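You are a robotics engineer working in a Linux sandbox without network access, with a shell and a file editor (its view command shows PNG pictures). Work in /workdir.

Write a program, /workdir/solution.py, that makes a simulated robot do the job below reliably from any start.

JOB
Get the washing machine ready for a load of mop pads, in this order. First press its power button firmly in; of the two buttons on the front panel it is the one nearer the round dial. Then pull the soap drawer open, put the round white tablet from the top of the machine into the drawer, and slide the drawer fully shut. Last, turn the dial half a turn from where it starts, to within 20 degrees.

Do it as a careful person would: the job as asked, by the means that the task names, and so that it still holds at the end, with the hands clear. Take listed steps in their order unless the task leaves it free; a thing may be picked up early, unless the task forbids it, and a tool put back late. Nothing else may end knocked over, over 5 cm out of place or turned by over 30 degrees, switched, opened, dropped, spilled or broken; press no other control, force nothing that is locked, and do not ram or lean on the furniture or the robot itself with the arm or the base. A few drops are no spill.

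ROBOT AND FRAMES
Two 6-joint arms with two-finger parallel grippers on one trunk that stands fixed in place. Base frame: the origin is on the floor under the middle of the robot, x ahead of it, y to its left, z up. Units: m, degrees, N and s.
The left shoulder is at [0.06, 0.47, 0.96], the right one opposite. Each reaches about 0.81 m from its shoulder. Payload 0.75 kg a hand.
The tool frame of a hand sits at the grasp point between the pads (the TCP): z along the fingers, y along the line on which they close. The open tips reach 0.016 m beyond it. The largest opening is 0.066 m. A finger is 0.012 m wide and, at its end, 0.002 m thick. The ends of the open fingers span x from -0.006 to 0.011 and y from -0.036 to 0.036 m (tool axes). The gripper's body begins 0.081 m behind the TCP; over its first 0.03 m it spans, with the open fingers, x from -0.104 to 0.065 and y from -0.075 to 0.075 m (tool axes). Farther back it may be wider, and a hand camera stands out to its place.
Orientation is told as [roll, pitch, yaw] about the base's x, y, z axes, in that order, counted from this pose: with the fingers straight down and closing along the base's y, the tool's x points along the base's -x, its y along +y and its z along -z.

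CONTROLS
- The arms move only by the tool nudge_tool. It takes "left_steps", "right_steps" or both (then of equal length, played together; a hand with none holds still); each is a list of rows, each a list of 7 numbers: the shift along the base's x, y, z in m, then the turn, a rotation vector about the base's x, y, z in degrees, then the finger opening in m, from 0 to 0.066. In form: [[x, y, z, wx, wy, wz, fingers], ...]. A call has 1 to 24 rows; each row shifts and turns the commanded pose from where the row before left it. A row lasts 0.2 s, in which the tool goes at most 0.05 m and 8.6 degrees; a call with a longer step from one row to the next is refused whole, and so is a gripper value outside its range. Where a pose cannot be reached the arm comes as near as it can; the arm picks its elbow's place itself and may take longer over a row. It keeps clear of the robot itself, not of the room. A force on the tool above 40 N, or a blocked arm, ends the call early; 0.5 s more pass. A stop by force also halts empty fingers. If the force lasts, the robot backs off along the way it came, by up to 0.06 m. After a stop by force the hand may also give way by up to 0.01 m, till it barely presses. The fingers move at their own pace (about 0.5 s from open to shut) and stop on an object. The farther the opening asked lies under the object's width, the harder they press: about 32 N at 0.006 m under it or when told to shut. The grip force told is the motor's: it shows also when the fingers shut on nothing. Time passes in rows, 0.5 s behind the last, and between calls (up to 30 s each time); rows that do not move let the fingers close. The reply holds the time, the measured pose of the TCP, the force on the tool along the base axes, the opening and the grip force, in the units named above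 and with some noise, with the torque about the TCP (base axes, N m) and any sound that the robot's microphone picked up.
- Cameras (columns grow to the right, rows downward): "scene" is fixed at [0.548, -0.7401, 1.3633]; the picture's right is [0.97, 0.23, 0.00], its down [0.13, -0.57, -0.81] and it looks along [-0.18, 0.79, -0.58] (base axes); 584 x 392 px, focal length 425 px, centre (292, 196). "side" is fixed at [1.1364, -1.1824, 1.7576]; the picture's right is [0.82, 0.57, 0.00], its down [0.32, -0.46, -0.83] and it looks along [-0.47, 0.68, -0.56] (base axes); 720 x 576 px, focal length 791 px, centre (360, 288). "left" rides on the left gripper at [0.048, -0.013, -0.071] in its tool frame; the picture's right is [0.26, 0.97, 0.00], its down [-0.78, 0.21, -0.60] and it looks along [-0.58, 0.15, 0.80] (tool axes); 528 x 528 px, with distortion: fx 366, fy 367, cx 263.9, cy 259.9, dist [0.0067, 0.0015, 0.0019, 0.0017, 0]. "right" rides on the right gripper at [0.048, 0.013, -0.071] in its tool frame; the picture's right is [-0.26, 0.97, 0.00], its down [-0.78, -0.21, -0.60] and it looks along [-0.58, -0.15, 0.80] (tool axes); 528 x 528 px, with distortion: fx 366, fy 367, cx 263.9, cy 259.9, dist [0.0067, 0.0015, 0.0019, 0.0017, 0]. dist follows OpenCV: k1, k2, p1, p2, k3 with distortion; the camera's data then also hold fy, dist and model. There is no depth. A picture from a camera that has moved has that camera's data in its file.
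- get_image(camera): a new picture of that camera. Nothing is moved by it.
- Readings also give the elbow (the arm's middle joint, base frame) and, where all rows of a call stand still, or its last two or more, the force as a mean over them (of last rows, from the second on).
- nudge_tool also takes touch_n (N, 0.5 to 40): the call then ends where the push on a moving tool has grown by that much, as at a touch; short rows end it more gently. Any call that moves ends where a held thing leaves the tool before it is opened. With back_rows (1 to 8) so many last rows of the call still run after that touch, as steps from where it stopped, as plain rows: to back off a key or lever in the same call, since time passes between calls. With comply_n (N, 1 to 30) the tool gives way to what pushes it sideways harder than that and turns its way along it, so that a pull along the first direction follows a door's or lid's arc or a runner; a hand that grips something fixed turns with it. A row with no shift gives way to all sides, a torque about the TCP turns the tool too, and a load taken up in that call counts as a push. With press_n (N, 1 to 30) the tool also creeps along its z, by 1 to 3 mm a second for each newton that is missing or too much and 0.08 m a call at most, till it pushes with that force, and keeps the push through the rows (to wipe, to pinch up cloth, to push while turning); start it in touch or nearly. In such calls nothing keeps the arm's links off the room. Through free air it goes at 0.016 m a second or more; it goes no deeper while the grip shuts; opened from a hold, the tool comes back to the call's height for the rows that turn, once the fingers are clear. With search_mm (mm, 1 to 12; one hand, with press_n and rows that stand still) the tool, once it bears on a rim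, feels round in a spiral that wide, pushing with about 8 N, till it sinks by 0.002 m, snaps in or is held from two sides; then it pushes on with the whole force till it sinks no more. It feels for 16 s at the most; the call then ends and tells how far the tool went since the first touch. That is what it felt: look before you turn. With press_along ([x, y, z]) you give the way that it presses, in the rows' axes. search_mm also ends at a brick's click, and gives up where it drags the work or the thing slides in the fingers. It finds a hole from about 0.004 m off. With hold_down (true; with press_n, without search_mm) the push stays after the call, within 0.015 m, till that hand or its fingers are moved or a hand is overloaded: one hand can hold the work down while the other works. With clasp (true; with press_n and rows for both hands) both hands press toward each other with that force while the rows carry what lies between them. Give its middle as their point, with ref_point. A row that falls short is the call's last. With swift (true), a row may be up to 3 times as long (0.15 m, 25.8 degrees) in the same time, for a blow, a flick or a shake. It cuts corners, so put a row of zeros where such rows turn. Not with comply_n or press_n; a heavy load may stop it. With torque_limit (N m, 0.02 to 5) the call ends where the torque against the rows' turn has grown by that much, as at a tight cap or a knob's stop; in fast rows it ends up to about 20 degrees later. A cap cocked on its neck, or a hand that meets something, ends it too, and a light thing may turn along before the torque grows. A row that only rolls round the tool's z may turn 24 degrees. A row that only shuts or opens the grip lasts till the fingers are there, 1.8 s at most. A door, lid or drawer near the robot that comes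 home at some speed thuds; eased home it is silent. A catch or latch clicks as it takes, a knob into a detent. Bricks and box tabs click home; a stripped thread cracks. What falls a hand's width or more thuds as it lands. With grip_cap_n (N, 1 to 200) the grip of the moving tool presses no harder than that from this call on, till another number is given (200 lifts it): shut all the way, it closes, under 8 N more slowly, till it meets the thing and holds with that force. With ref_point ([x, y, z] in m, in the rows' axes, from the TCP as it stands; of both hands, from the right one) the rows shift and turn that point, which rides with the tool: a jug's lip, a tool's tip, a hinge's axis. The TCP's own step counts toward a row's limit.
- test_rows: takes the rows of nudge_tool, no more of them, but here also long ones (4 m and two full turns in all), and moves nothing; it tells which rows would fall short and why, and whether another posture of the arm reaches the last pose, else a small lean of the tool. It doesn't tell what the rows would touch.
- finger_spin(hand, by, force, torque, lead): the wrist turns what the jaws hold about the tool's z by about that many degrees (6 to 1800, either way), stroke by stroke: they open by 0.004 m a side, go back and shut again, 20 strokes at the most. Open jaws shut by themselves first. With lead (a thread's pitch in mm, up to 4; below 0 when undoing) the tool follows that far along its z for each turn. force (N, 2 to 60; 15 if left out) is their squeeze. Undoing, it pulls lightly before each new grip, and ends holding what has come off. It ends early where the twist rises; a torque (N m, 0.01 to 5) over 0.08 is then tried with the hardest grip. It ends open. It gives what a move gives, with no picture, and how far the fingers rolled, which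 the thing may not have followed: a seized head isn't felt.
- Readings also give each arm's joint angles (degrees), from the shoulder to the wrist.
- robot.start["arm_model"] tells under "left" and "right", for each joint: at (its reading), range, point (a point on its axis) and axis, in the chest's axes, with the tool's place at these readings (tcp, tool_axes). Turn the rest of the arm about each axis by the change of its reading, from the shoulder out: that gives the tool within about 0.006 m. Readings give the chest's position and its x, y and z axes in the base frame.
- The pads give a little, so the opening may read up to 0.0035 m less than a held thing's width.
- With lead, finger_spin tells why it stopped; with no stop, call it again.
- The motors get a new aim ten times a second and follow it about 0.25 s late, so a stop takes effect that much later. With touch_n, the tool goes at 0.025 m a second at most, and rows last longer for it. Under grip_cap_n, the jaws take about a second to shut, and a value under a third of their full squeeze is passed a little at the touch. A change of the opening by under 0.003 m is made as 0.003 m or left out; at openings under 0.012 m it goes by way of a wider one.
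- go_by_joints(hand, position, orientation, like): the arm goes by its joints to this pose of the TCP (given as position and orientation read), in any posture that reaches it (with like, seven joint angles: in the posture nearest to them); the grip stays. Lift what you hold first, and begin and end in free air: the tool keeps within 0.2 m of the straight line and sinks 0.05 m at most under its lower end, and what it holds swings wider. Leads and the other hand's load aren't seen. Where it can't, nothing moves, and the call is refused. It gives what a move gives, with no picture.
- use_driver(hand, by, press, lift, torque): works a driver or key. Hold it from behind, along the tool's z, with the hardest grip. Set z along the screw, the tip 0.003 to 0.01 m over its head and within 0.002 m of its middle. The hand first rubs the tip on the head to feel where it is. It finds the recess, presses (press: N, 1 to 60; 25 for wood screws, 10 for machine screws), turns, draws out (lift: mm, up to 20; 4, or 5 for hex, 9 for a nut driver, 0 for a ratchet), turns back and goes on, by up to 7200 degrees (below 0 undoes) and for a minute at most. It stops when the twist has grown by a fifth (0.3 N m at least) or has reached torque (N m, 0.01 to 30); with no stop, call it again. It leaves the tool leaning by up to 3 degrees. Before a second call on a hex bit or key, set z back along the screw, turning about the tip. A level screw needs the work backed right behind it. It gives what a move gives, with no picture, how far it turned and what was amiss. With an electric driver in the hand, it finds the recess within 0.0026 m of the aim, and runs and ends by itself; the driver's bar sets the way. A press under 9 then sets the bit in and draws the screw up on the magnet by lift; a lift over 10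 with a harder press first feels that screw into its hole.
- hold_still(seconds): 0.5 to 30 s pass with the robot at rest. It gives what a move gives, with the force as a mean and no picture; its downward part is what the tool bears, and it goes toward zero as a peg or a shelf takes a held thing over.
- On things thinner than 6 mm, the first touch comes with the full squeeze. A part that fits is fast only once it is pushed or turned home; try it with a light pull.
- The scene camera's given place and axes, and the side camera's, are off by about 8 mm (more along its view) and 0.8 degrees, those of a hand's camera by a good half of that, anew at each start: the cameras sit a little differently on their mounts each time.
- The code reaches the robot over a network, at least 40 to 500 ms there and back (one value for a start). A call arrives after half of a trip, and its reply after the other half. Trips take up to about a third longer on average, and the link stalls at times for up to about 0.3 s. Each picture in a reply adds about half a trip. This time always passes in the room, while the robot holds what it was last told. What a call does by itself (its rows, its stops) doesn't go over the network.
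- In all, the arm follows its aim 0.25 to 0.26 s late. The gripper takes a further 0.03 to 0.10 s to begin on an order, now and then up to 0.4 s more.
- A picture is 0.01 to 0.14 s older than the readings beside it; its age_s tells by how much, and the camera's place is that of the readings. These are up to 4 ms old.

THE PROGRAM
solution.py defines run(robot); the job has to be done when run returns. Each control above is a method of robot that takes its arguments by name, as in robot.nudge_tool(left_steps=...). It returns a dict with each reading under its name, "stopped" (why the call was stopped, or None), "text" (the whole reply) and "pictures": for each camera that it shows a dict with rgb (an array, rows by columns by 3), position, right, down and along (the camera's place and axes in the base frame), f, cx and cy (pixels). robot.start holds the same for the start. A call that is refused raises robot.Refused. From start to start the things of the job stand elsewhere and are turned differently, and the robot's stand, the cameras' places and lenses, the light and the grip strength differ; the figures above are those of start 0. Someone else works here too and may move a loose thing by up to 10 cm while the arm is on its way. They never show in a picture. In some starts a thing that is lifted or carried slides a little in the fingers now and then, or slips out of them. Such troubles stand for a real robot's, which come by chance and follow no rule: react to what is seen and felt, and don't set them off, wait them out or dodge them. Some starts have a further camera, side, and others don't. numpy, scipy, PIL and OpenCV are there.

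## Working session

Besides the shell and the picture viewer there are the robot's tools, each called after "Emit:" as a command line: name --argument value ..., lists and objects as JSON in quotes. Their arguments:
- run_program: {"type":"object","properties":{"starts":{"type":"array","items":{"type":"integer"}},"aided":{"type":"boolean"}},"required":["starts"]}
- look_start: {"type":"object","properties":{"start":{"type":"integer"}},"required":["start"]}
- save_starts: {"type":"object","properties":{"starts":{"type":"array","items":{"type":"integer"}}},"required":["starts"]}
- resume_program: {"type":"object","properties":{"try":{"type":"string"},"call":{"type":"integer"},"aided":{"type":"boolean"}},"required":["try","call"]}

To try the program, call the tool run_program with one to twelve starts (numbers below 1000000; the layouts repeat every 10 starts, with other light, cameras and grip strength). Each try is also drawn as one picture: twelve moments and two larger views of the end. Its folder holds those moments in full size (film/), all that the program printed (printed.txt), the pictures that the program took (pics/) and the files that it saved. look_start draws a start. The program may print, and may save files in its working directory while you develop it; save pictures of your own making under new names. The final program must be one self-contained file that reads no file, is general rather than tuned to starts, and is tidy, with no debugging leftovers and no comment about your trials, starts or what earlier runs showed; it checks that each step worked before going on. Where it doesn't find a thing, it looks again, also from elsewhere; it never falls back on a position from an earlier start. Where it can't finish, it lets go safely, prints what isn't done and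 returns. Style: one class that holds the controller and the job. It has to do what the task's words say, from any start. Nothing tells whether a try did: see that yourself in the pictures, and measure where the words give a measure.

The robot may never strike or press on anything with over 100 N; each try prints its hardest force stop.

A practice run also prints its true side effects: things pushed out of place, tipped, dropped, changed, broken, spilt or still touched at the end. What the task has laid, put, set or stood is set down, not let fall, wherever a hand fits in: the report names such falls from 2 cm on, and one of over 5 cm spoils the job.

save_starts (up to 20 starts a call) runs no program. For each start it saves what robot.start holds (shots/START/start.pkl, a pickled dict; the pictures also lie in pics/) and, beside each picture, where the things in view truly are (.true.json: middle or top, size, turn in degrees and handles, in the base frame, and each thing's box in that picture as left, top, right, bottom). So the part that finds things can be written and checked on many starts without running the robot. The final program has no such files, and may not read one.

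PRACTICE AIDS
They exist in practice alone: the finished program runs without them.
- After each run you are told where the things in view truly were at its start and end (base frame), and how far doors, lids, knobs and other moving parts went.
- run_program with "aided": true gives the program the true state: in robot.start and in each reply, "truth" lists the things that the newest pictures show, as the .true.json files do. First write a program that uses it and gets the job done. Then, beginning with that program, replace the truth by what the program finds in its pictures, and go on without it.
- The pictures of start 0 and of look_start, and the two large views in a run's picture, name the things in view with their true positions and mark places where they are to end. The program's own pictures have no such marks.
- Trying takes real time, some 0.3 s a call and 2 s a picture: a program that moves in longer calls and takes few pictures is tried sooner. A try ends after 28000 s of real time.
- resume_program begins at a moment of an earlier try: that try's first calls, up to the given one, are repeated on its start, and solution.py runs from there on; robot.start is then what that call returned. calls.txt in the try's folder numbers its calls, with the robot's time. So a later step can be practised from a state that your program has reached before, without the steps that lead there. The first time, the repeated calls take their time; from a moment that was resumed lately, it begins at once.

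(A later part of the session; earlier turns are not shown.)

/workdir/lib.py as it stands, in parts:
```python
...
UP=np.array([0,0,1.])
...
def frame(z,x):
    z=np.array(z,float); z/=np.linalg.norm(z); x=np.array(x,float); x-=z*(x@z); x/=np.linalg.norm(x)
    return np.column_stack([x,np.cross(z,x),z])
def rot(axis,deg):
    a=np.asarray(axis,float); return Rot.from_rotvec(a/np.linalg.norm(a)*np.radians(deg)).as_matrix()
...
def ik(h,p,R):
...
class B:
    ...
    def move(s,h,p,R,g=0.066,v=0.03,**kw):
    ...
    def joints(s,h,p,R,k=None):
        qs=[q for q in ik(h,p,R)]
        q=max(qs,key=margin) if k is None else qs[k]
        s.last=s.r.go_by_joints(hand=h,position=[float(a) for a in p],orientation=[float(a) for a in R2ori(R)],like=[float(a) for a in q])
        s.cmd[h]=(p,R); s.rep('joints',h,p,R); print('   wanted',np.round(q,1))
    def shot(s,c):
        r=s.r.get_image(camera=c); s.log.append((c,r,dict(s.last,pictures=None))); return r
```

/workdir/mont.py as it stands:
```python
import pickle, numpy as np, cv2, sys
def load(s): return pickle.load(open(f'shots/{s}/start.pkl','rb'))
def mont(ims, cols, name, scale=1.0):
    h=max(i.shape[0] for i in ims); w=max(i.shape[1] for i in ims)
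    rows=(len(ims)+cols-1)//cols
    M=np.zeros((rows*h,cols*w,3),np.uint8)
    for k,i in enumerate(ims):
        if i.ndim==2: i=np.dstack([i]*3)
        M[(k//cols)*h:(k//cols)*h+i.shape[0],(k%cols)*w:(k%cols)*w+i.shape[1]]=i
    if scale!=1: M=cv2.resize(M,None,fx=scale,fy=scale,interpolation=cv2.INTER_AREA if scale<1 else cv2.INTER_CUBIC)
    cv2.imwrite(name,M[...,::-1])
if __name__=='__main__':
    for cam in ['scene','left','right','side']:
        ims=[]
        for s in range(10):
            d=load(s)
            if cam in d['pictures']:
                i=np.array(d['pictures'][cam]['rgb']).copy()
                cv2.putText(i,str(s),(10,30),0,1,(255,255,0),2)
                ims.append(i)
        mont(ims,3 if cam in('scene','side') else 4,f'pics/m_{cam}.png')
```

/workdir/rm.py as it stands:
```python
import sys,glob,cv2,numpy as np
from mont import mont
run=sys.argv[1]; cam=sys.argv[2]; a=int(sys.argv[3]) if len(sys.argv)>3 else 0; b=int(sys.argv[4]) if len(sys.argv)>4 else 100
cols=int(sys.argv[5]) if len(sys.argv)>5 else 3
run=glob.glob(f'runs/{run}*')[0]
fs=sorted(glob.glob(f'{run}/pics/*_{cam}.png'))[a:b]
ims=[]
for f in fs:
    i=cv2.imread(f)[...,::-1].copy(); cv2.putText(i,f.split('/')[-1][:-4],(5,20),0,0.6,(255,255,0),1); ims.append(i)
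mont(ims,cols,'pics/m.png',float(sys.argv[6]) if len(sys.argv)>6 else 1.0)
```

Emit:
run_program --starts '[0]' --aided true

```text
start 0: the program ran to its end; ended at 23 s after 20 calls; force stops 0; side effects: none; picture: runs/003_start0/film.png
truly, at the start (base frame, m): washing machine power button middle [0.681, -0.238, 0.76], slid to -0.0 (shut 0.0, open 0.002); washing machine soap drawer middle [0.503, 0.058, 0.77], slid to 0.0 (shut 0.0, open 0.2); laundry tablet middle [0.506, 0.107, 0.86], turned 102.0 degrees; washing machine program dial middle [0.566, -0.134, 0.776], turned to -0.0 degrees (shut 0.0, open 315.0); tablet tray middle [0.668, 0.039, 0.862], turned -135.0 degrees
truly, at the end (base frame, m): washing machine power button middle [0.681, -0.238, 0.76], slid to -0.0 (shut 0.0, open 0.002); washing machine soap drawer middle [0.503, 0.058, 0.77], slid to 0.0 (shut 0.0, open 0.2); laundry tablet middle [0.506, 0.107, 0.86], turned 102.0 degrees; washing machine program dial middle [0.566, -0.134, 0.776], turned to -0.0 degrees (shut 0.0, open 315.0); tablet tray middle [0.668, 0.039, 0.862], turned -135.0 degrees; washing machine door middle [0.577, -0.133, 0.442], turned to 0.0 degrees (shut 0.0, open 130.0); washing machine start button middle [0.756, -0.312, 0.76], slid to -0.0 (shut 0.0, open 0.002)
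truly, parts that move: washing machine power button slides from 0 (shut) to 2 (open) mm: -0 at the start, -0 to -0 on the way, -0 at the end; washing machine soap drawer slides from 0 (shut) to 200 (open) mm: 0 at the start, 0 to 0 on the way, 0 at the end; washing machine program dial turns from 0 (shut) to 315 (open) degrees: -0 at the start, -0 to -0 on the way, -0 at the end; washing machine start button slides from 0 (shut) to 2 (open) mm: -0 at the start, -0 to -0 on the way, -0 at the end; washing machine door turns from 0 (shut) to 130 (open) degrees: 0 at the start, 0 to 0 on the way, 0 at the end
joints right [ 0.432 -0.268  0.88 ] err [-0.0002  0.0008 -0.001 ] [-0.3  0.3  0.1] None [17.9, 11.3, 0.0, 139.8, -42.7, -35.4, 22.3] [3.0, 2.8, 6.0] g 0.0659 0.1 []
   wanted [ 17.6  11.2   0.  139.9 -42.6 -36.   22.2]
move right [ 0.389 -0.169  0.82 ] err [-0.0036 -0.0053 -0.0051] [-0.8  0.9 -0.1] None [40.4, 25.4, 0.0, 137.8, -5.8, -42.0, 2.0] [-5.5, -5.1, 9.1] g 0.0659 0.1 []
move right [ 0.371 -0.067  0.78 ] err [-0.0023 -0.0052 -0.0059] [-0.9  0.8 -0.2] None [56.2, 40.5, 0.0, 122.6, 14.1, -47.2, -4.7] [-2.7, -7.8, 8.6] g 0.0659 0.0 []
move right [ 0.4   -0.039  0.74 ] err [-0.0045 -0.0055 -0.0053] [-1.4  1.   0.2] None [55.5, 57.9, 0.0, 110.0, 11.0, -66.4, -2.6] [-5.4, -5.3, 9.7] g 0.0659 0.2 []
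move right [ 0.386 -0.053  0.751] err [-0.0051 -0.0071 -0.0228] [-2.3  1.3  0.3] None [56.1, 57.9, 0.0, 114.0, 11.4, -69.6, 87.7] [5.0, 6.2, -13.8] g 0.0659 0.1 []
move right [ 0.386 -0.053  0.751] err [-0.0049 -0.0069 -0.0207] [-1.5  1.6 -0. ] None [56.1, 57.8, 0.0, 114.1, 11.6, -69.8, -1.6] [4.9, 6.4, -12.9] g 0.0659 0.0 []
move right [ 0.386 -0.053  0.751] err [-0.0051 -0.0069 -0.0204] [-1.6  1.6 -0.1] None [56.2, 57.7, 0.0, 114.2, 11.9, -69.8, -91.7] [-0.4, 1.9, -9.2] g 0.0659 0.1 []
move right [ 0.407 -0.032  0.751] err [-0.005  -0.0032 -0.0077] [-1.1  1.1  0.2] None [55.6, 63.2, 0.0, 105.0, 10.7, -76.8, -92.2] [-4.6, -5.4, 9.6] g 0.0659 0.0 []
move right [ 0.446 -0.085  0.751] err [-0.0027 -0.0015 -0.0107] [-1.1  0.9  0.2] None [45.0, 63.3, 0.0, 107.6, -0.1, -79.4, -90.2] [5.1, 6.1, -4.2] g 0.0659 0.0 []
move right [ 0.481 -0.148  0.751] err [-0.004  -0.0014 -0.0134] [-1.1  1.3  0.1] None [33.0, 63.3, 0.0, 110.1, -12.2, -81.9, -88.6] [6.0, 3.9, -6.9] g 0.0659 0.2 []
```

```bash
cd /workdir; python3 rm.py 003 right 1 10
```

```text
(no output)
```

View /workdir/pics/m.png

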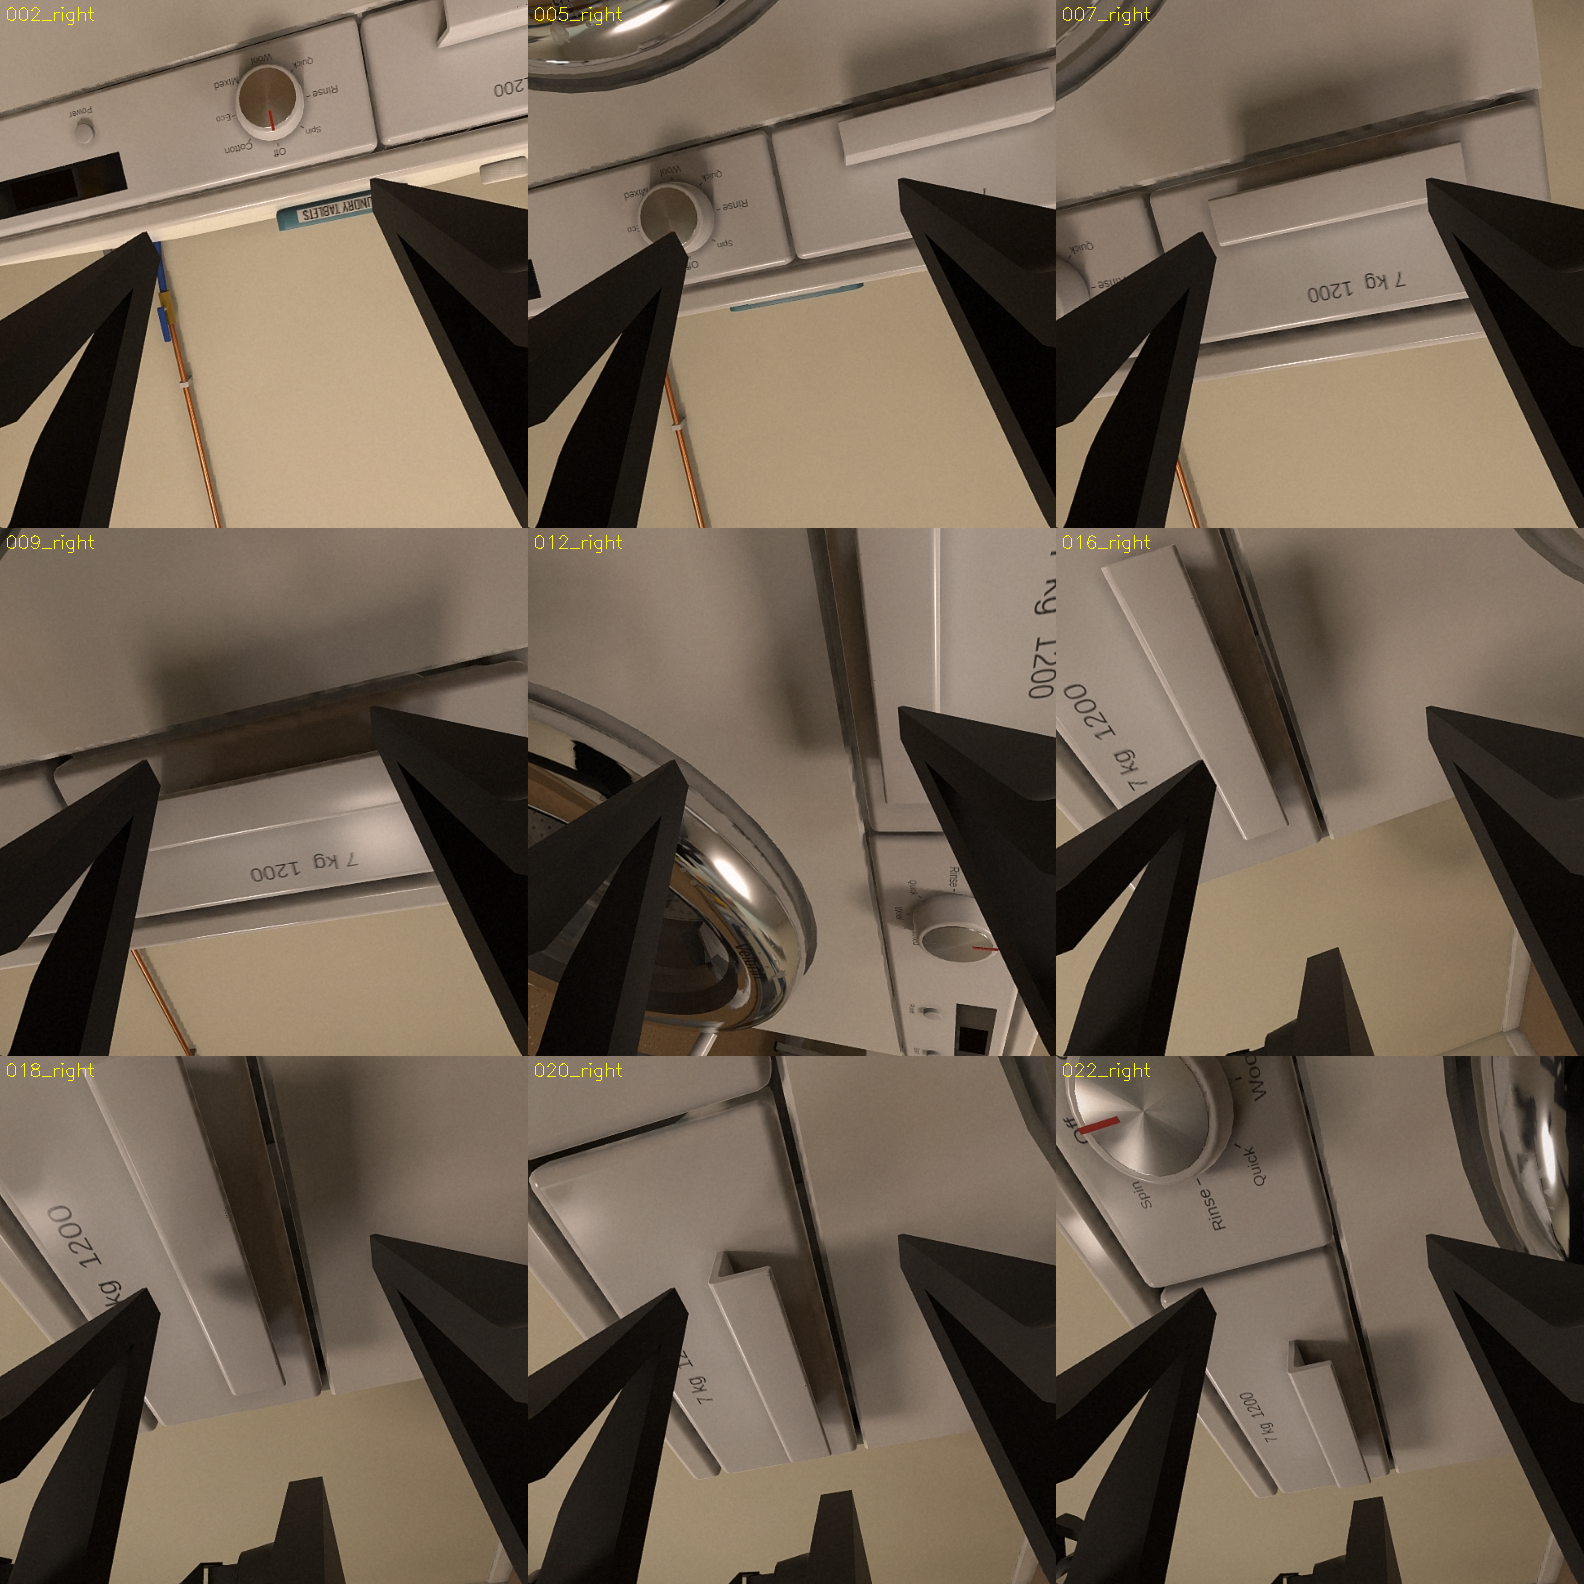

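```bash
cd /workdir; cat > zoom.py <<'E'
import sys,cv2,numpy as np
def zoom(f,x0,y0,x1,y1,k,out='pics/z.png',gamma=0.8,step=20):
    i=cv2.imread(f)[y0:y1,x0:x1]
    i=(255*(i/255.)**gamma).astype(np.uint8)
    i=cv2.resize(i,None,fx=k,fy=k,interpolation=cv2.INTER_CUBIC)
    for x in range((x0+step-1)//step*step,x1,step):
        X=int((x-x0+0.5)*k); cv2.putText(i,str(x),(X-10,12),0,0.4,(0,255,255),1)
        for y in range((y0+step-1)//step*step,y1,step):
            Y=int((y-y0+0.5)*k); cv2.circle(i,(X,Y),1,(255,0,0),-1)
    for y in range((y0+step-1)//step*step,y1,step):
        cv2.putText(i,str(y),(0,int((y-y0+0.5)*k)+4),0,0.4,(0,255,255),1)
    cv2.imwrite(out,i)
if __name__=='__main__':
    zoom(sys.argv[1],*map(int,sys.argv[2:7]))
E
python3 zoom.py runs/002_start0/pics/002_right.png 20 0 528 300 3
```

```text
(no output)
```

View /workdir/pics/z.png

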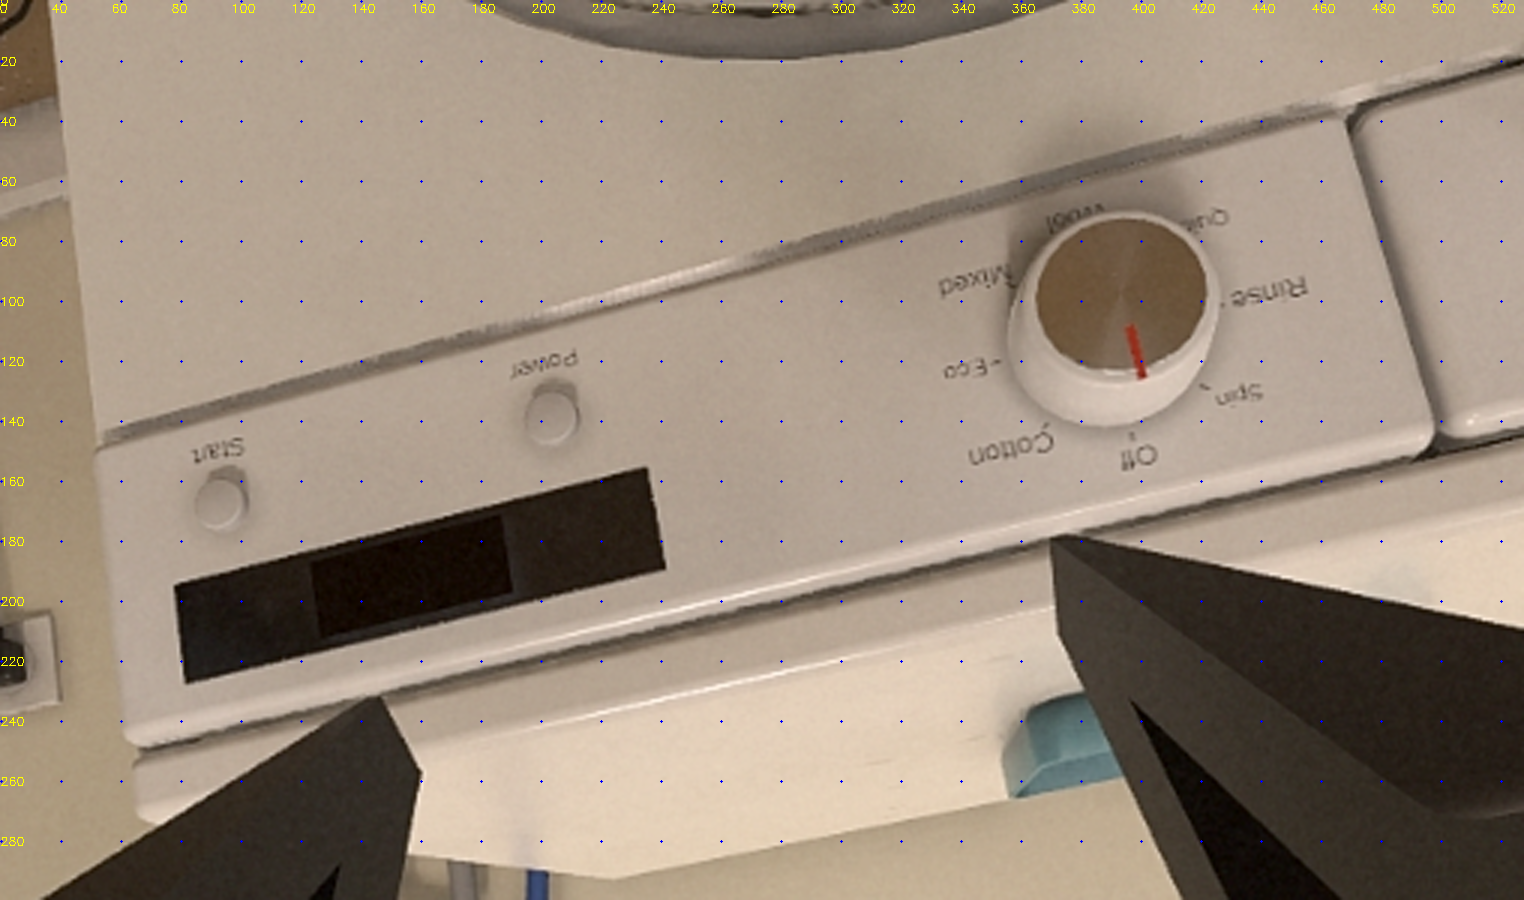

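```bash
cd /workdir; cat > cam.py <<'E'
import numpy as np, cv2, json
from scipy.spatial.transform import Rotation as Rot
np.set_printoptions(precision=4,suppress=True,linewidth=200)
class Cam:
    def __init__(s,p):
        s.R=np.column_stack([p['right'],p['down'],p['along']]); s.R=Rot.from_matrix(s.R).as_matrix(); s.t=np.array(p['position'],float)
        s.K=np.array([[p['f'],0,p['cx']],[0,p.get('fy',p['f']),p['cy']],[0,0,1]]); s.dist=np.array(p.get('dist',[0]*5),float)
    def proj(s,X,R=None,t=None):
        R=s.R if R is None else R; t=s.t if t is None else t
        Y=(np.atleast_2d(X)-t)@R
        return cv2.projectPoints(Y,np.zeros(3),np.zeros(3),s.K,s.dist)[0][:,0]
    def ray(s,px,R=None):
        R=s.R if R is None else R
        x=cv2.undistortPoints(np.array(px,float).reshape(-1,1,2),s.K,s.dist)[:,0]
        return np.c_[x,np.ones(len(x))]@R.T
def mframe(pivot,axis):
    n=np.array(axis,float); n/=np.linalg.norm(n); u=np.cross(n,[0,0,1.]); return np.column_stack([u,n,[0,0,1]]),np.array([pivot[0],pivot[1],0])
def tom(c,M):
    c.R=M[0].T@c.R; c.t=M[0].T@(c.t-M[1]); return c
E
python3 -c "
from cam import *
from scipy.optimize import least_squares
M=mframe([0.573,-0.1267],[1,1,0])
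c=tom(Cam(json.load(open('runs/002_start0/pics/002_right.json'))),M)
X=np.array([[.155,-.005,.76],[.26,-.005,.76],[0,-.022,.776]]); x=np.array([[203.5,139],[93.5,167.5],[393,97.]])
print(c.proj(X)-x)
def pose(a): return Rot.from_rotvec(a[:3]).as_matrix()@c.R,c.t+a[3:]
def bp(px,R,t,v=0):
    d=c.ray(px,R); return t+d*((v-t[1])/d[:,1])[:,None]
D=[[77.5,194.5],[235.5,155],[241.5,189],[81.5,227.5]]
def res(a):
    R,t=pose(a); q=bp(D,R,t); e=bp([[54,147],[466,38],[62,248],[494,151]],R,t)
    return np.r_[(c.proj(X,R,t)-x).ravel(),a[3:]/0.01,np.array([q[0,2]-q[1,2],q[2,2]-q[3,2],q[0,0]-q[3,0],q[1,0]-q[2,0],e[0,2]-e[1,2],e[2,2]-e[3,2]])/0.0007]
r=least_squares(res,np.zeros(6)); print(np.degrees(r.x[:3]),r.x[3:],r.fun)
R,t=pose(r.x)
print(bp(D,R,t)); print('seams',bp([[54,147],[466,38],[62,248],[494,151],[470,45],[498,143],[52,100],[280,19],[66,272],[300,220]],R,t))
print('btn',bp([[195,139],[212,137]],R,t,-.005),'dial',bp([[365,100],[421.5,95],[359,105],[426,98],[396.5,108],[400,126]],R,t,-.022))
"
```

```text
[[  6.0321  -7.9945]
 [  3.3277  -5.5268]
 [ 14.3901 -12.145 ]]
[-1.0904 -0.3976  1.1268] [-0.0039 -0.0073  0.0048] [ 0.127  -0.4326 -0.4466 -0.8325  0.2907  1.1014 -0.387  -0.7257  0.4772  0.9135 -1.4703  1.1114 -0.0831 -0.594  -1.0461]
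[[0.281  0.     0.7801]
 [0.1307 0.     0.7794]
 [0.1308 0.     0.8108]
 [0.2802 0.     0.8118]]
seams [[ 0.3001  0.      0.7278]
 [-0.0734  0.      0.7282]
 [ 0.3009  0.      0.8265]
 [-0.0685  0.      0.8272]
 [-0.0747  0.      0.7352]
 [-0.0729  0.      0.8216]
 [ 0.2979  0.      0.679 ]
 [ 0.0694  0.      0.6628]
 [ 0.2991  0.      0.8489]
 [ 0.0876  0.      0.8481]]
btn [[ 0.1627 -0.005   0.7584]
 [ 0.1475 -0.005   0.7605]] dial [[ 0.0204 -0.022   0.7718]
 [-0.0201 -0.022   0.7792]
 [ 0.0256 -0.022   0.7746]
 [-0.0226 -0.022   0.7824]
 [-0.0004 -0.022   0.7845]
 [ 0.0005 -0.022   0.7993]]
```

```bash
cd /workdir; cat >> lib.py <<'E'
    def settle(s,h,p,R,g=0.066,n=3,tol=0.002):
        for i in range(n):
            p1,R1=s.pose(h); e=p-p1
            if np.linalg.norm(e)<tol: break
            s.move(h,s.cmd[h][0]+e,R@R1.T@s.cmd[h][1],g)
            print('   left',np.round(s.pose(h)[0]-p,4))
    def rel(s,h,d,g,**kw):
        s.move(h,s.cmd[h][0]+d,s.cmd[h][1],g,**kw)
E
cat > body.py <<'E'
def run(robot):
    b=B(robot)
    T={t['name']:t for t in robot.start['truth']}
    dial=T['washing machine program dial']
    n=np.array(dial['axis']); n/=np.linalg.norm(n); up=UP; u=np.cross(n,up)
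    o=np.array(dial['pivot'])
    def P(uu,v,z): 
        q=o+v*n+uu*u; q[2]=z; return q
    def Z(pitch,yaw=0): return rot(UP,yaw)@(n*np.cos(np.radians(pitch))-up*np.sin(np.radians(pitch)))
    h='right'
    try:
        b.move('left',np.array([0.36,0.25,1.08]),b.cmd['left'][1])
        b.joints(h,P(0.0,-0.2,0.88),frame(Z(30),-up),1)
        R=frame(Z(8),-u)
        b.move(h,P(-0.17,-0.07,0.755),R); b.settle(h,P(-0.17,-0.07,0.755),R); b.shot(h)
        b.rel(h,n*0.04,0.066); b.settle(h,P(-0.17,-0.028,0.751),R); b.shot(h)
        b.rel(h,n*0.02,0.066,v=0.004,touch_n=6); b.shot(h)
        b.rel(h,-n*0.003,0.066)
        b.rel(h,n*0,0.0); b.shot(h); print(b.last['text'])
        for i in range(4):
            b.rel(h,-n*0.04,0.0,v=0.01); r=b.shot('scene'); print([t['now'] for t in r['truth'] if 'drawer' in t['name']])
        print(b.last['text'])
        b.shot(h); b.shot('side')
        b.rel(h,n*0,0.066)
        b.rel(h,-n*0.03,0.066); b.shot(h)
        b.rel(h,u*0.16,0.066); b.shot(h)
        b.move(h,P(0.0,-0.16,0.95),frame(Z(45),-up)); b.shot(h)
        b.joints(h,P(-0.16,-0.10,0.98),frame(Z(80),-n),0); b.shot(h)
        b.move(h,P(-0.16,-0.14,0.92),frame(Z(90),-n)); b.shot(h)
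        b.move(h,P(-0.14,-0.08,0.92),frame(Z(90),u)); b.shot(h)
        b.shot('scene'); b.shot('side'); b.shot('left')
    finally:
        pickle.dump(b.log,open('log.pkl','wb'))
E
cat lib.py body.py > solution.py
```

```text
(no output)
```

Emit:
run_program --starts '[0]' --aided true

```text
start 0: the program crashed; ended at 20 s after 17 calls; force stops 0; side effects: washer drawer is still touched; picture: runs/004_start0/film.png
truly, at the start (base frame, m): washing machine power button middle [0.681, -0.238, 0.76], slid to -0.0 (shut 0.0, open 0.002); washing machine soap drawer middle [0.503, 0.058, 0.77], slid to 0.0 (shut 0.0, open 0.2); laundry tablet middle [0.506, 0.107, 0.86], turned 102.0 degrees; washing machine program dial middle [0.566, -0.134, 0.776], turned to -0.0 degrees (shut 0.0, open 315.0); tablet tray middle [0.668, 0.039, 0.862], turned -135.0 degrees
truly, at the end (base frame, m): washing machine power button middle [0.681, -0.238, 0.76], slid to -0.0 (shut 0.0, open 0.002); washing machine soap drawer middle [0.448, 0.003, 0.77], slid to 0.0781 (shut 0.0, open 0.2); laundry tablet middle [0.506, 0.107, 0.86], turned 102.0 degrees; washing machine program dial middle [0.566, -0.134, 0.776], turned to -0.0 degrees (shut 0.0, open 315.0); tablet tray middle [0.668, 0.039, 0.862], turned -135.0 degrees; washing machine door middle [0.577, -0.133, 0.442], turned to 0.0 degrees (shut 0.0, open 130.0); washing machine start button middle [0.756, -0.312, 0.76], slid to -0.0 (shut 0.0, open 0.002)
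truly, parts that move: washing machine power button slides from 0 (shut) to 2 (open) mm: -0 at the start, -0 to -0 on the way, -0 at the end; washing machine soap drawer slides from 0 (shut) to 200 (open) mm: 0 at the start, 0 to 78.1 on the way, 78.1 at the end; washing machine program dial turns from 0 (shut) to 315 (open) degrees: -0 at the start, -0 to -0 on the way, -0 at the end; washing machine start button slides from 0 (shut) to 2 (open) mm: -0 at the start, -0 to -0 on the way, -0 at the end; washing machine door turns from 0 (shut) to 130 (open) degrees: 0 at the start, 0 to 0 on the way, 0 at the end
0.023  0.756] err [-0.0045 -0.004  -0.0059] [-0.6  0.7  0.2] None [52.3, 59.1, 0.0, 102.4, 7.8, -63.5, 87.5] [-8.4, -8.0, 8.8] g 0.0659 0.0 []
   left [ 0.0004 -0.0001 -0.0012]
move right [ 0.452 -0.009  0.756] err [-0.0154 -0.0135 -0.0061] [-0.4  0.6  0.2] stopped in row 4 (right hand): the force on the tool changed by as much as was asked; the commanded pose now lies on the row's line, as far along as the tool got [52.3, 59.6, 0.0, 101.0, 7.8, -62.7, 87.3] [-2.6, -1.8, -1.3] g 0.0659 0.1 []
move right [ 0.434 -0.024  0.75 ] err [ 0.0008  0.0004 -0.0016] [-0.2  0.2  0. ] None [52.3, 59.6, 0.0, 101.4, 7.8, -62.9, 87.4] [4.5, 5.4, -4.0] g 0.0659 0.0 []
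move right [ 0.434 -0.024  0.75 ] err [0.0029 0.0029 0.0101] [ 1.3 -0.9 -0. ] None [52.3, 58.8, 0.0, 101.4, 7.8, -64.0, 87.6] [2.7, 0.1, 0.6] g 0.0248 31.9 []
clock: 15.8
left_position: [0.3632, 0.2455, 1.0792]
left_orientation: [0.3, 1.1, 0.0]
left_contact_force: [-3.5, 0.7, -2.3]
left_mean force: [-3.22, 1.83, -2.83]
left_wrist_torque: [-0.01, -0.13, 0.0]
left_gripper_width: 0.0659
left_grip_force: 0.0
left_joint angles: [36.3, 4.4, 0.0, 81.0, 0.5, 95.7, 36.3]
left_elbow: [0.1261, 0.421, 1.2551]
right_position: [0.4374, -0.0212, 0.7597]
right_orientation: [83.6, 0.3, -44.8]
right_contact_force: [2.7, 0.1, 0.6]
right_mean force: [1.75, 0.86, 0.69]
right_wrist_torque: [0.91, -0.79, 0.25]
right_gripper_width: 0.0248
right_grip_force: 31.9
right_joint angles: [52.3, 58.8, 0.0, 101.4, 7.8, -64.0, 87.6]
right_elbow: [0.2361, -0.2421, 1.065]
right joints allow a turn about the tool's z of: [80.0, -260.0]
chest position: [-0.0002, 0.0, 0.9601]
chest axes: [[1.0, 0.0, 0.0001], [0.0, 1.0, 0.0], [-0.0001, 0.0, 1.0]]
move right [ 0.406 -0.052  0.75 ] err [0.0054 0.0053 0.0102] [ 1.5 -0.9 -0. ] None [53.1, 56.9, 0.0, 109.8, 8.2, -70.6, 88.4] [9.0, 8.5, 0.4] g 0.0246 31.9 []
[0.0366]
move right [ 0.378 -0.081  0.75 ] err [0.0046 0.0046 0.0104] [ 1.4 -1.  -0. ] None [54.1, 55.7, 0.0, 118.5, 8.9, -78.0, 89.4] [8.2, 8.1, -1.3] g 0.0246 32.1 []
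Traceback (most recent call last):
  File "solution.py", line 82, in run
    b.rel(h,-n*0.04,0.0,v=0.01); r=b.shot('scene'); print([t['now'] for t in r['truth'] if 'drawer' in t['name']])
                                                           ~^^^^^^^
KeyError: 'now'
```

```bash
cd /workdir; sed -i "s/print(\[t\['now'\] for t in r\['truth'\] if 'drawer' in t\['name'\]\])/print([t for t in r['truth'] if 'drawer' in t['name']])/" body.py; cat lib.py body.py > solution.py
```

```text
(no output)
```

Emit:
run_program --starts '[0]' --aided true

```text
start 0: the program ran to its end; ended at 41 s after 39 calls; force stops 0; side effects: none; picture: runs/005_start0/film.png
truly, at the start (base frame, m): washing machine power button middle [0.681, -0.238, 0.76], slid to -0.0 (shut 0.0, open 0.002); washing machine soap drawer middle [0.503, 0.058, 0.77], slid to 0.0 (shut 0.0, open 0.2); laundry tablet middle [0.506, 0.107, 0.86], turned 102.0 degrees; washing machine program dial middle [0.566, -0.134, 0.776], turned to -0.0 degrees (shut 0.0, open 315.0); tablet tray middle [0.668, 0.039, 0.862], turned -135.0 degrees
truly, at the end (base frame, m): washing machine power button middle [0.681, -0.238, 0.76], slid to -0.0 (shut 0.0, open 0.002); washing machine soap drawer middle [0.425, -0.02, 0.77], slid to 0.1111 (shut 0.0, open 0.2); laundry tablet middle [0.506, 0.107, 0.86], turned 102.0 degrees; washing machine soap drawer inside top [0.41, 0.027, 0.741], turned -45.0 degrees; washing machine program dial middle [0.566, -0.134, 0.776], turned to -0.0 degrees (shut 0.0, open 315.0); tablet tray middle [0.668, 0.039, 0.862], turned -135.0 degrees; washing machine start button middle [0.756, -0.312, 0.76], slid to -0.0 (shut 0.0, open 0.002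)
truly, parts that move: washing machine power button slides from 0 (shut) to 2 (open) mm: -0 at the start, -0 to -0 on the way, -0 at the end; washing machine soap drawer slides from 0 (shut) to 200 (open) mm: 0 at the start, 0 to 111.5 on the way, 111.1 at the end; washing machine program dial turns from 0 (shut) to 315 (open) degrees: -0 at the start, -0 to -0 on the way, -0 at the end; washing machine start button slides from 0 (shut) to 2 (open) mm: -0 at the start, -0 to -0 on the way, -0 at the end; washing machine door turns from 0 (shut) to 130 (open) degrees: 0 at the start, 0 to 0 on the way, 0 at the end
.4, 55.4, 0.0, 125.0, 10.2, -84.1, 90.3] [7.6, 6.7, -1.1] g 0.0246 31.8 []
[{'name': 'washing machine soap drawer', 'centre': [0.424, -0.02, 0.77], 'handles': [[0.347, -0.091, 0.751]], 'moves': 'slides', 'axis': [-0.71, -0.71, 0.0], 'now': 0.1114, 'shut_open': [0.0, 0.2]}, {'name': 'washing machine soap drawer inside', 'top': [0.409, 0.027, 0.741], 'size': [0.08, 0.15], 'yaw': -45.0}]
clock: 22.6
left_position: [0.3634, 0.2462, 1.0795]
left_orientation: [0.2, 1.1, 0.0]
left_contact_force: [-1.3, 0.4, -0.9]
left_wrist_torque: [-0.01, -0.1, -0.02]
left_gripper_width: 0.0659
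left_grip_force: 0.0
left_joint angles: [36.2, 4.3, 0.0, 81.1, 0.5, 95.7, 36.2]
left_elbow: [0.1261, 0.4221, 1.2549]
right_position: [0.358, -0.0994, 0.7598]
right_orientation: [83.7, 0.3, -44.8]
right_contact_force: [7.6, 6.7, -1.1]
right_wrist_torque: [0.63, -0.52, 0.16]
right_gripper_width: 0.0246
right_grip_force: 31.8
right_joint angles: [55.4, 55.4, 0.0, 125.0, 10.2, -84.1, 90.3]
right_elbow: [0.219, -0.2389, 1.0819]
right hand out of reach, approached as far as the arm can: row 1 (row 1: the arm would meet the robot's body; short by 0.007 m and 0.0 degrees)
right joints allow a turn about the tool's z of: [80.0, -180.0]
chest position: [-0.0001, 0.0, 0.9601]
chest axes: [[1.0, 0.0, 0.0], [0.0, 1.0, 0.0], [0.0, 0.0, 1.0]]
move right [ 0.321 -0.137  0.75 ] err [0.0371 0.037  0.01  ] [ 1.3 -0.8 -0. ] None [55.4, 55.3, 0.0, 125.0, 10.2, -84.1, 90.3] [-1.5, 0.1, -1.2] g 0.0659 0.1 []
move right [ 0.3   -0.158  0.75 ] err [0.0525 0.0511 0.0048] [-0.1  0.1 -0.1] None [55.6, 55.3, 0.0, 126.6, 10.4, -84.1, 90.3] [4.1, 3.7, -9.4] g 0.0659 0.1 []
move right [ 0.413 -0.271  0.75 ] err [0.0457 0.0535 0.0044] [ 0.5  0.8 -0.1] None [23.4, 55.3, 0.0, 124.4, -21.9, -81.7, 91.0] [-6.4, -2.5, 0.1] g 0.0659 0.0 []
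move right [ 0.46 -0.24  0.95] err [ 0.0527  0.0517 -0.0093] [-0.5  3.5  0.6] None [26.6, 16.3, 0.0, 102.1, -145.3, -25.4, 135.1] [0.3, 0.1, -8.3] g 0.0659 0.0 []
joints right [ 0.389 -0.085  0.98 ] err [ 0.0001 -0.0027 -0.0073] [-0.7  0.3 -0.4] None [49.7, 23.8, 0.0, 74.0, -1.2, 73.0, 5.2] [-9.4, -13.6, -3.9] g 0.0659 0.0 []
   wanted [49.8 23.5  0.  73.1 -0.9 73.4  5. ]
move right [ 0.361 -0.113  0.92 ] err [ 0.0008 -0.0013 -0.0012] [-0.4  0.1 -0.3] None [49.8, 25.0, 0.0, 82.1, -0.2, 73.2, 5.1] [2.0, 1.7, 6.1] g 0.0659 0.0 []
move right [ 0.417 -0.085  0.92 ] err [-0.0031 -0.0008 -0.0073] [-0.8  0.6 -0.3] None [47.4, 37.6, 0.0, 61.7, -0.1, 81.7, -87.3] [-14.4, -15.9, -2.6] g 0.0659 0.2 []
```

```bash
cd /workdir; python3 - <<'E'
import glob,cv2
from mont import mont
fs=sorted(glob.glob('runs/005_start0/pics/*.png'))
print([f.split('/')[-1] for f in fs])
fs=[f for f in fs if 'right' in f][-6:]+fs[-3:]
ims=[]
for f in fs:
    i=cv2.imread(f)[...,::-1].copy(); cv2.putText(i,f.split('/')[-1][:-4],(5,20),0,0.6,(255,255,0),1); ims.append(i[:528,-584:])
mont(ims,3,'pics/m.png')
E
```

```text
['000_left.png', '000_right.png', '000_scene.png', '000_side.png', '006_right.png', '010_right.png', '012_right.png', '016_right.png', '018_scene.png', '020_scene.png', '022_scene.png', '024_scene.png', '025_right.png', '026_side.png', '029_right.png', '032_right.png', '034_right.png', '037_right.png', '039_right.png', '041_right.png', '042_scene.png', '043_side.png', '044_left.png']
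```

View /workdir/pics/m.png

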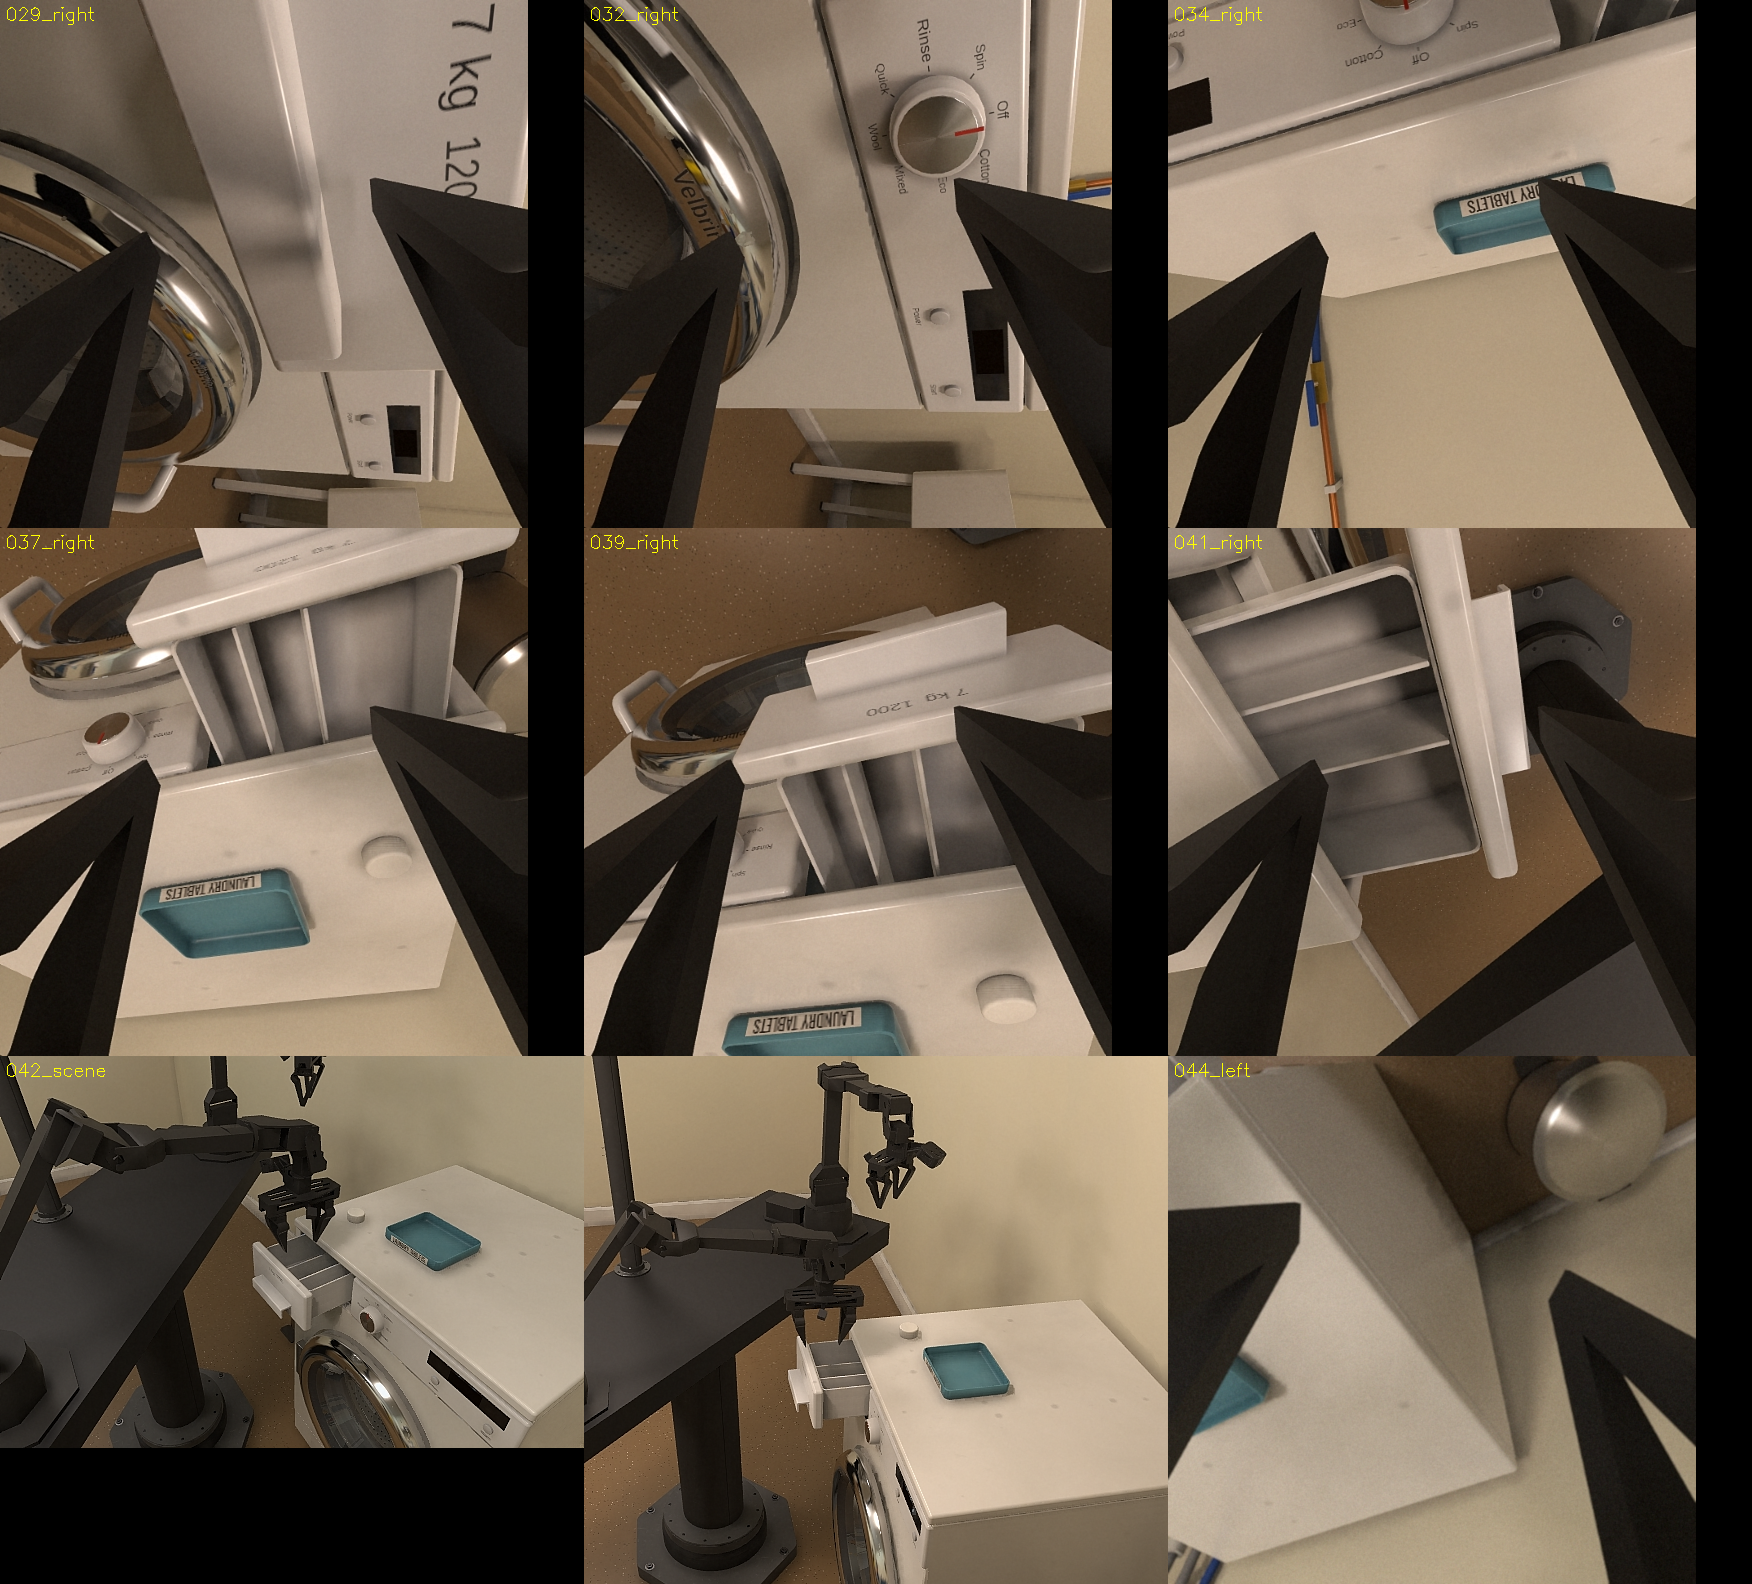

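```bash
cd /workdir; cat > body.py <<'E'
def run(robot):
    b=B(robot)
    T={t['name']:t for t in robot.start['truth']}
    dial=T['washing machine program dial']
    n=np.array(dial['axis']); n/=np.linalg.norm(n); up=UP; u=np.cross(n,up)
    o=np.array(dial['pivot'])
    def P(uu,v,z): 
        q=o+v*n+uu*u; q[2]=z; return q
    def Z(pitch,yaw=0): return rot(UP,yaw)@(n*np.cos(np.radians(pitch))-up*np.sin(np.radians(pitch)))
    def extra(): print('   ',[l for l in b.last['text'].split('\n') if not l.startswith(('left_','right_','chest','clock','right joints'))],b.last['right_wrist_torque'])
    h='right'
    try:
        c=robot.start['pictures']['scene']
        al=c['along']; dn=c['down']; rt=c['right']
        mid=c['position']+0.36*(al+0.25*rt+0.05*dn)
        view=(mid-c['position'])/np.linalg.norm(mid-c['position'])
        z=rt+0.5*dn; z-=view*(z@view); z/=np.linalg.norm(z)
        for x in (view,np.cross(view,z)):
            R=frame(z,x); p=mid+0.05*z
            print(ik(h,p,R))
            try:
                b.joints(h,p,R); b.rel(h,0*n,0.04); b.shot('scene'); b.shot('side')
            except robot.Refused as e: print(e)
        b.joints(h,P(0.1,-0.2,0.88),frame(Z(30),-up),1)
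        R=frame(Z(15),-up)
        b.move(h,P(0.155,-0.06,0.768),R,g=0); b.settle(h,P(0.155,-0.06,0.768),R,g=0); b.shot(h)
        b.rel(h,n*0.025,0); b.settle(h,P(0.155,-0.035,0.768),R,g=0); b.shot(h)
        for i in range(6):
            b.rel(h,n*0.005,0,v=0.0025); extra(); r=b.shot(h); print([t.get('now') for t in r['truth'] if 'power' in t['name']])
        b.rel(h,-n*0.06,0.066); extra(); b.shot(h)
        b.rel(h,-n*0.03,0.066); b.shot(h)
        R=frame(Z(0),-u)
        b.move(h,P(0,-0.07,0.776),R); b.settle(h,P(0,-0.07,0.776),R); b.shot(h)
        b.rel(h,n*0.04,0.066); b.settle(h,P(0,-0.022,0.776),R); b.shot(h)
        b.rel(h,0*n,0.0); extra(); b.shot(h)
        for i in range(8):
            b.move(h,b.cmd[h][0],rot(n,-15 if False else 15)@b.cmd[h][1],0.0); extra(); r=b.shot(h); print([t.get('now') for t in r['truth'] if 'dial' in t['name']])
        b.rel(h,0*n,0.066); extra()
        b.rel(h,-0.05*n,0.066); b.shot(h)
    finally:
        pickle.dump(b.log,open('log.pkl','wb'))
E
sed -i "s/R=frame(Z(0),-u)$/R=frame(Z(0),u)/" body.py
cat lib.py body.py > solution.py
```

```text
(no output)
```

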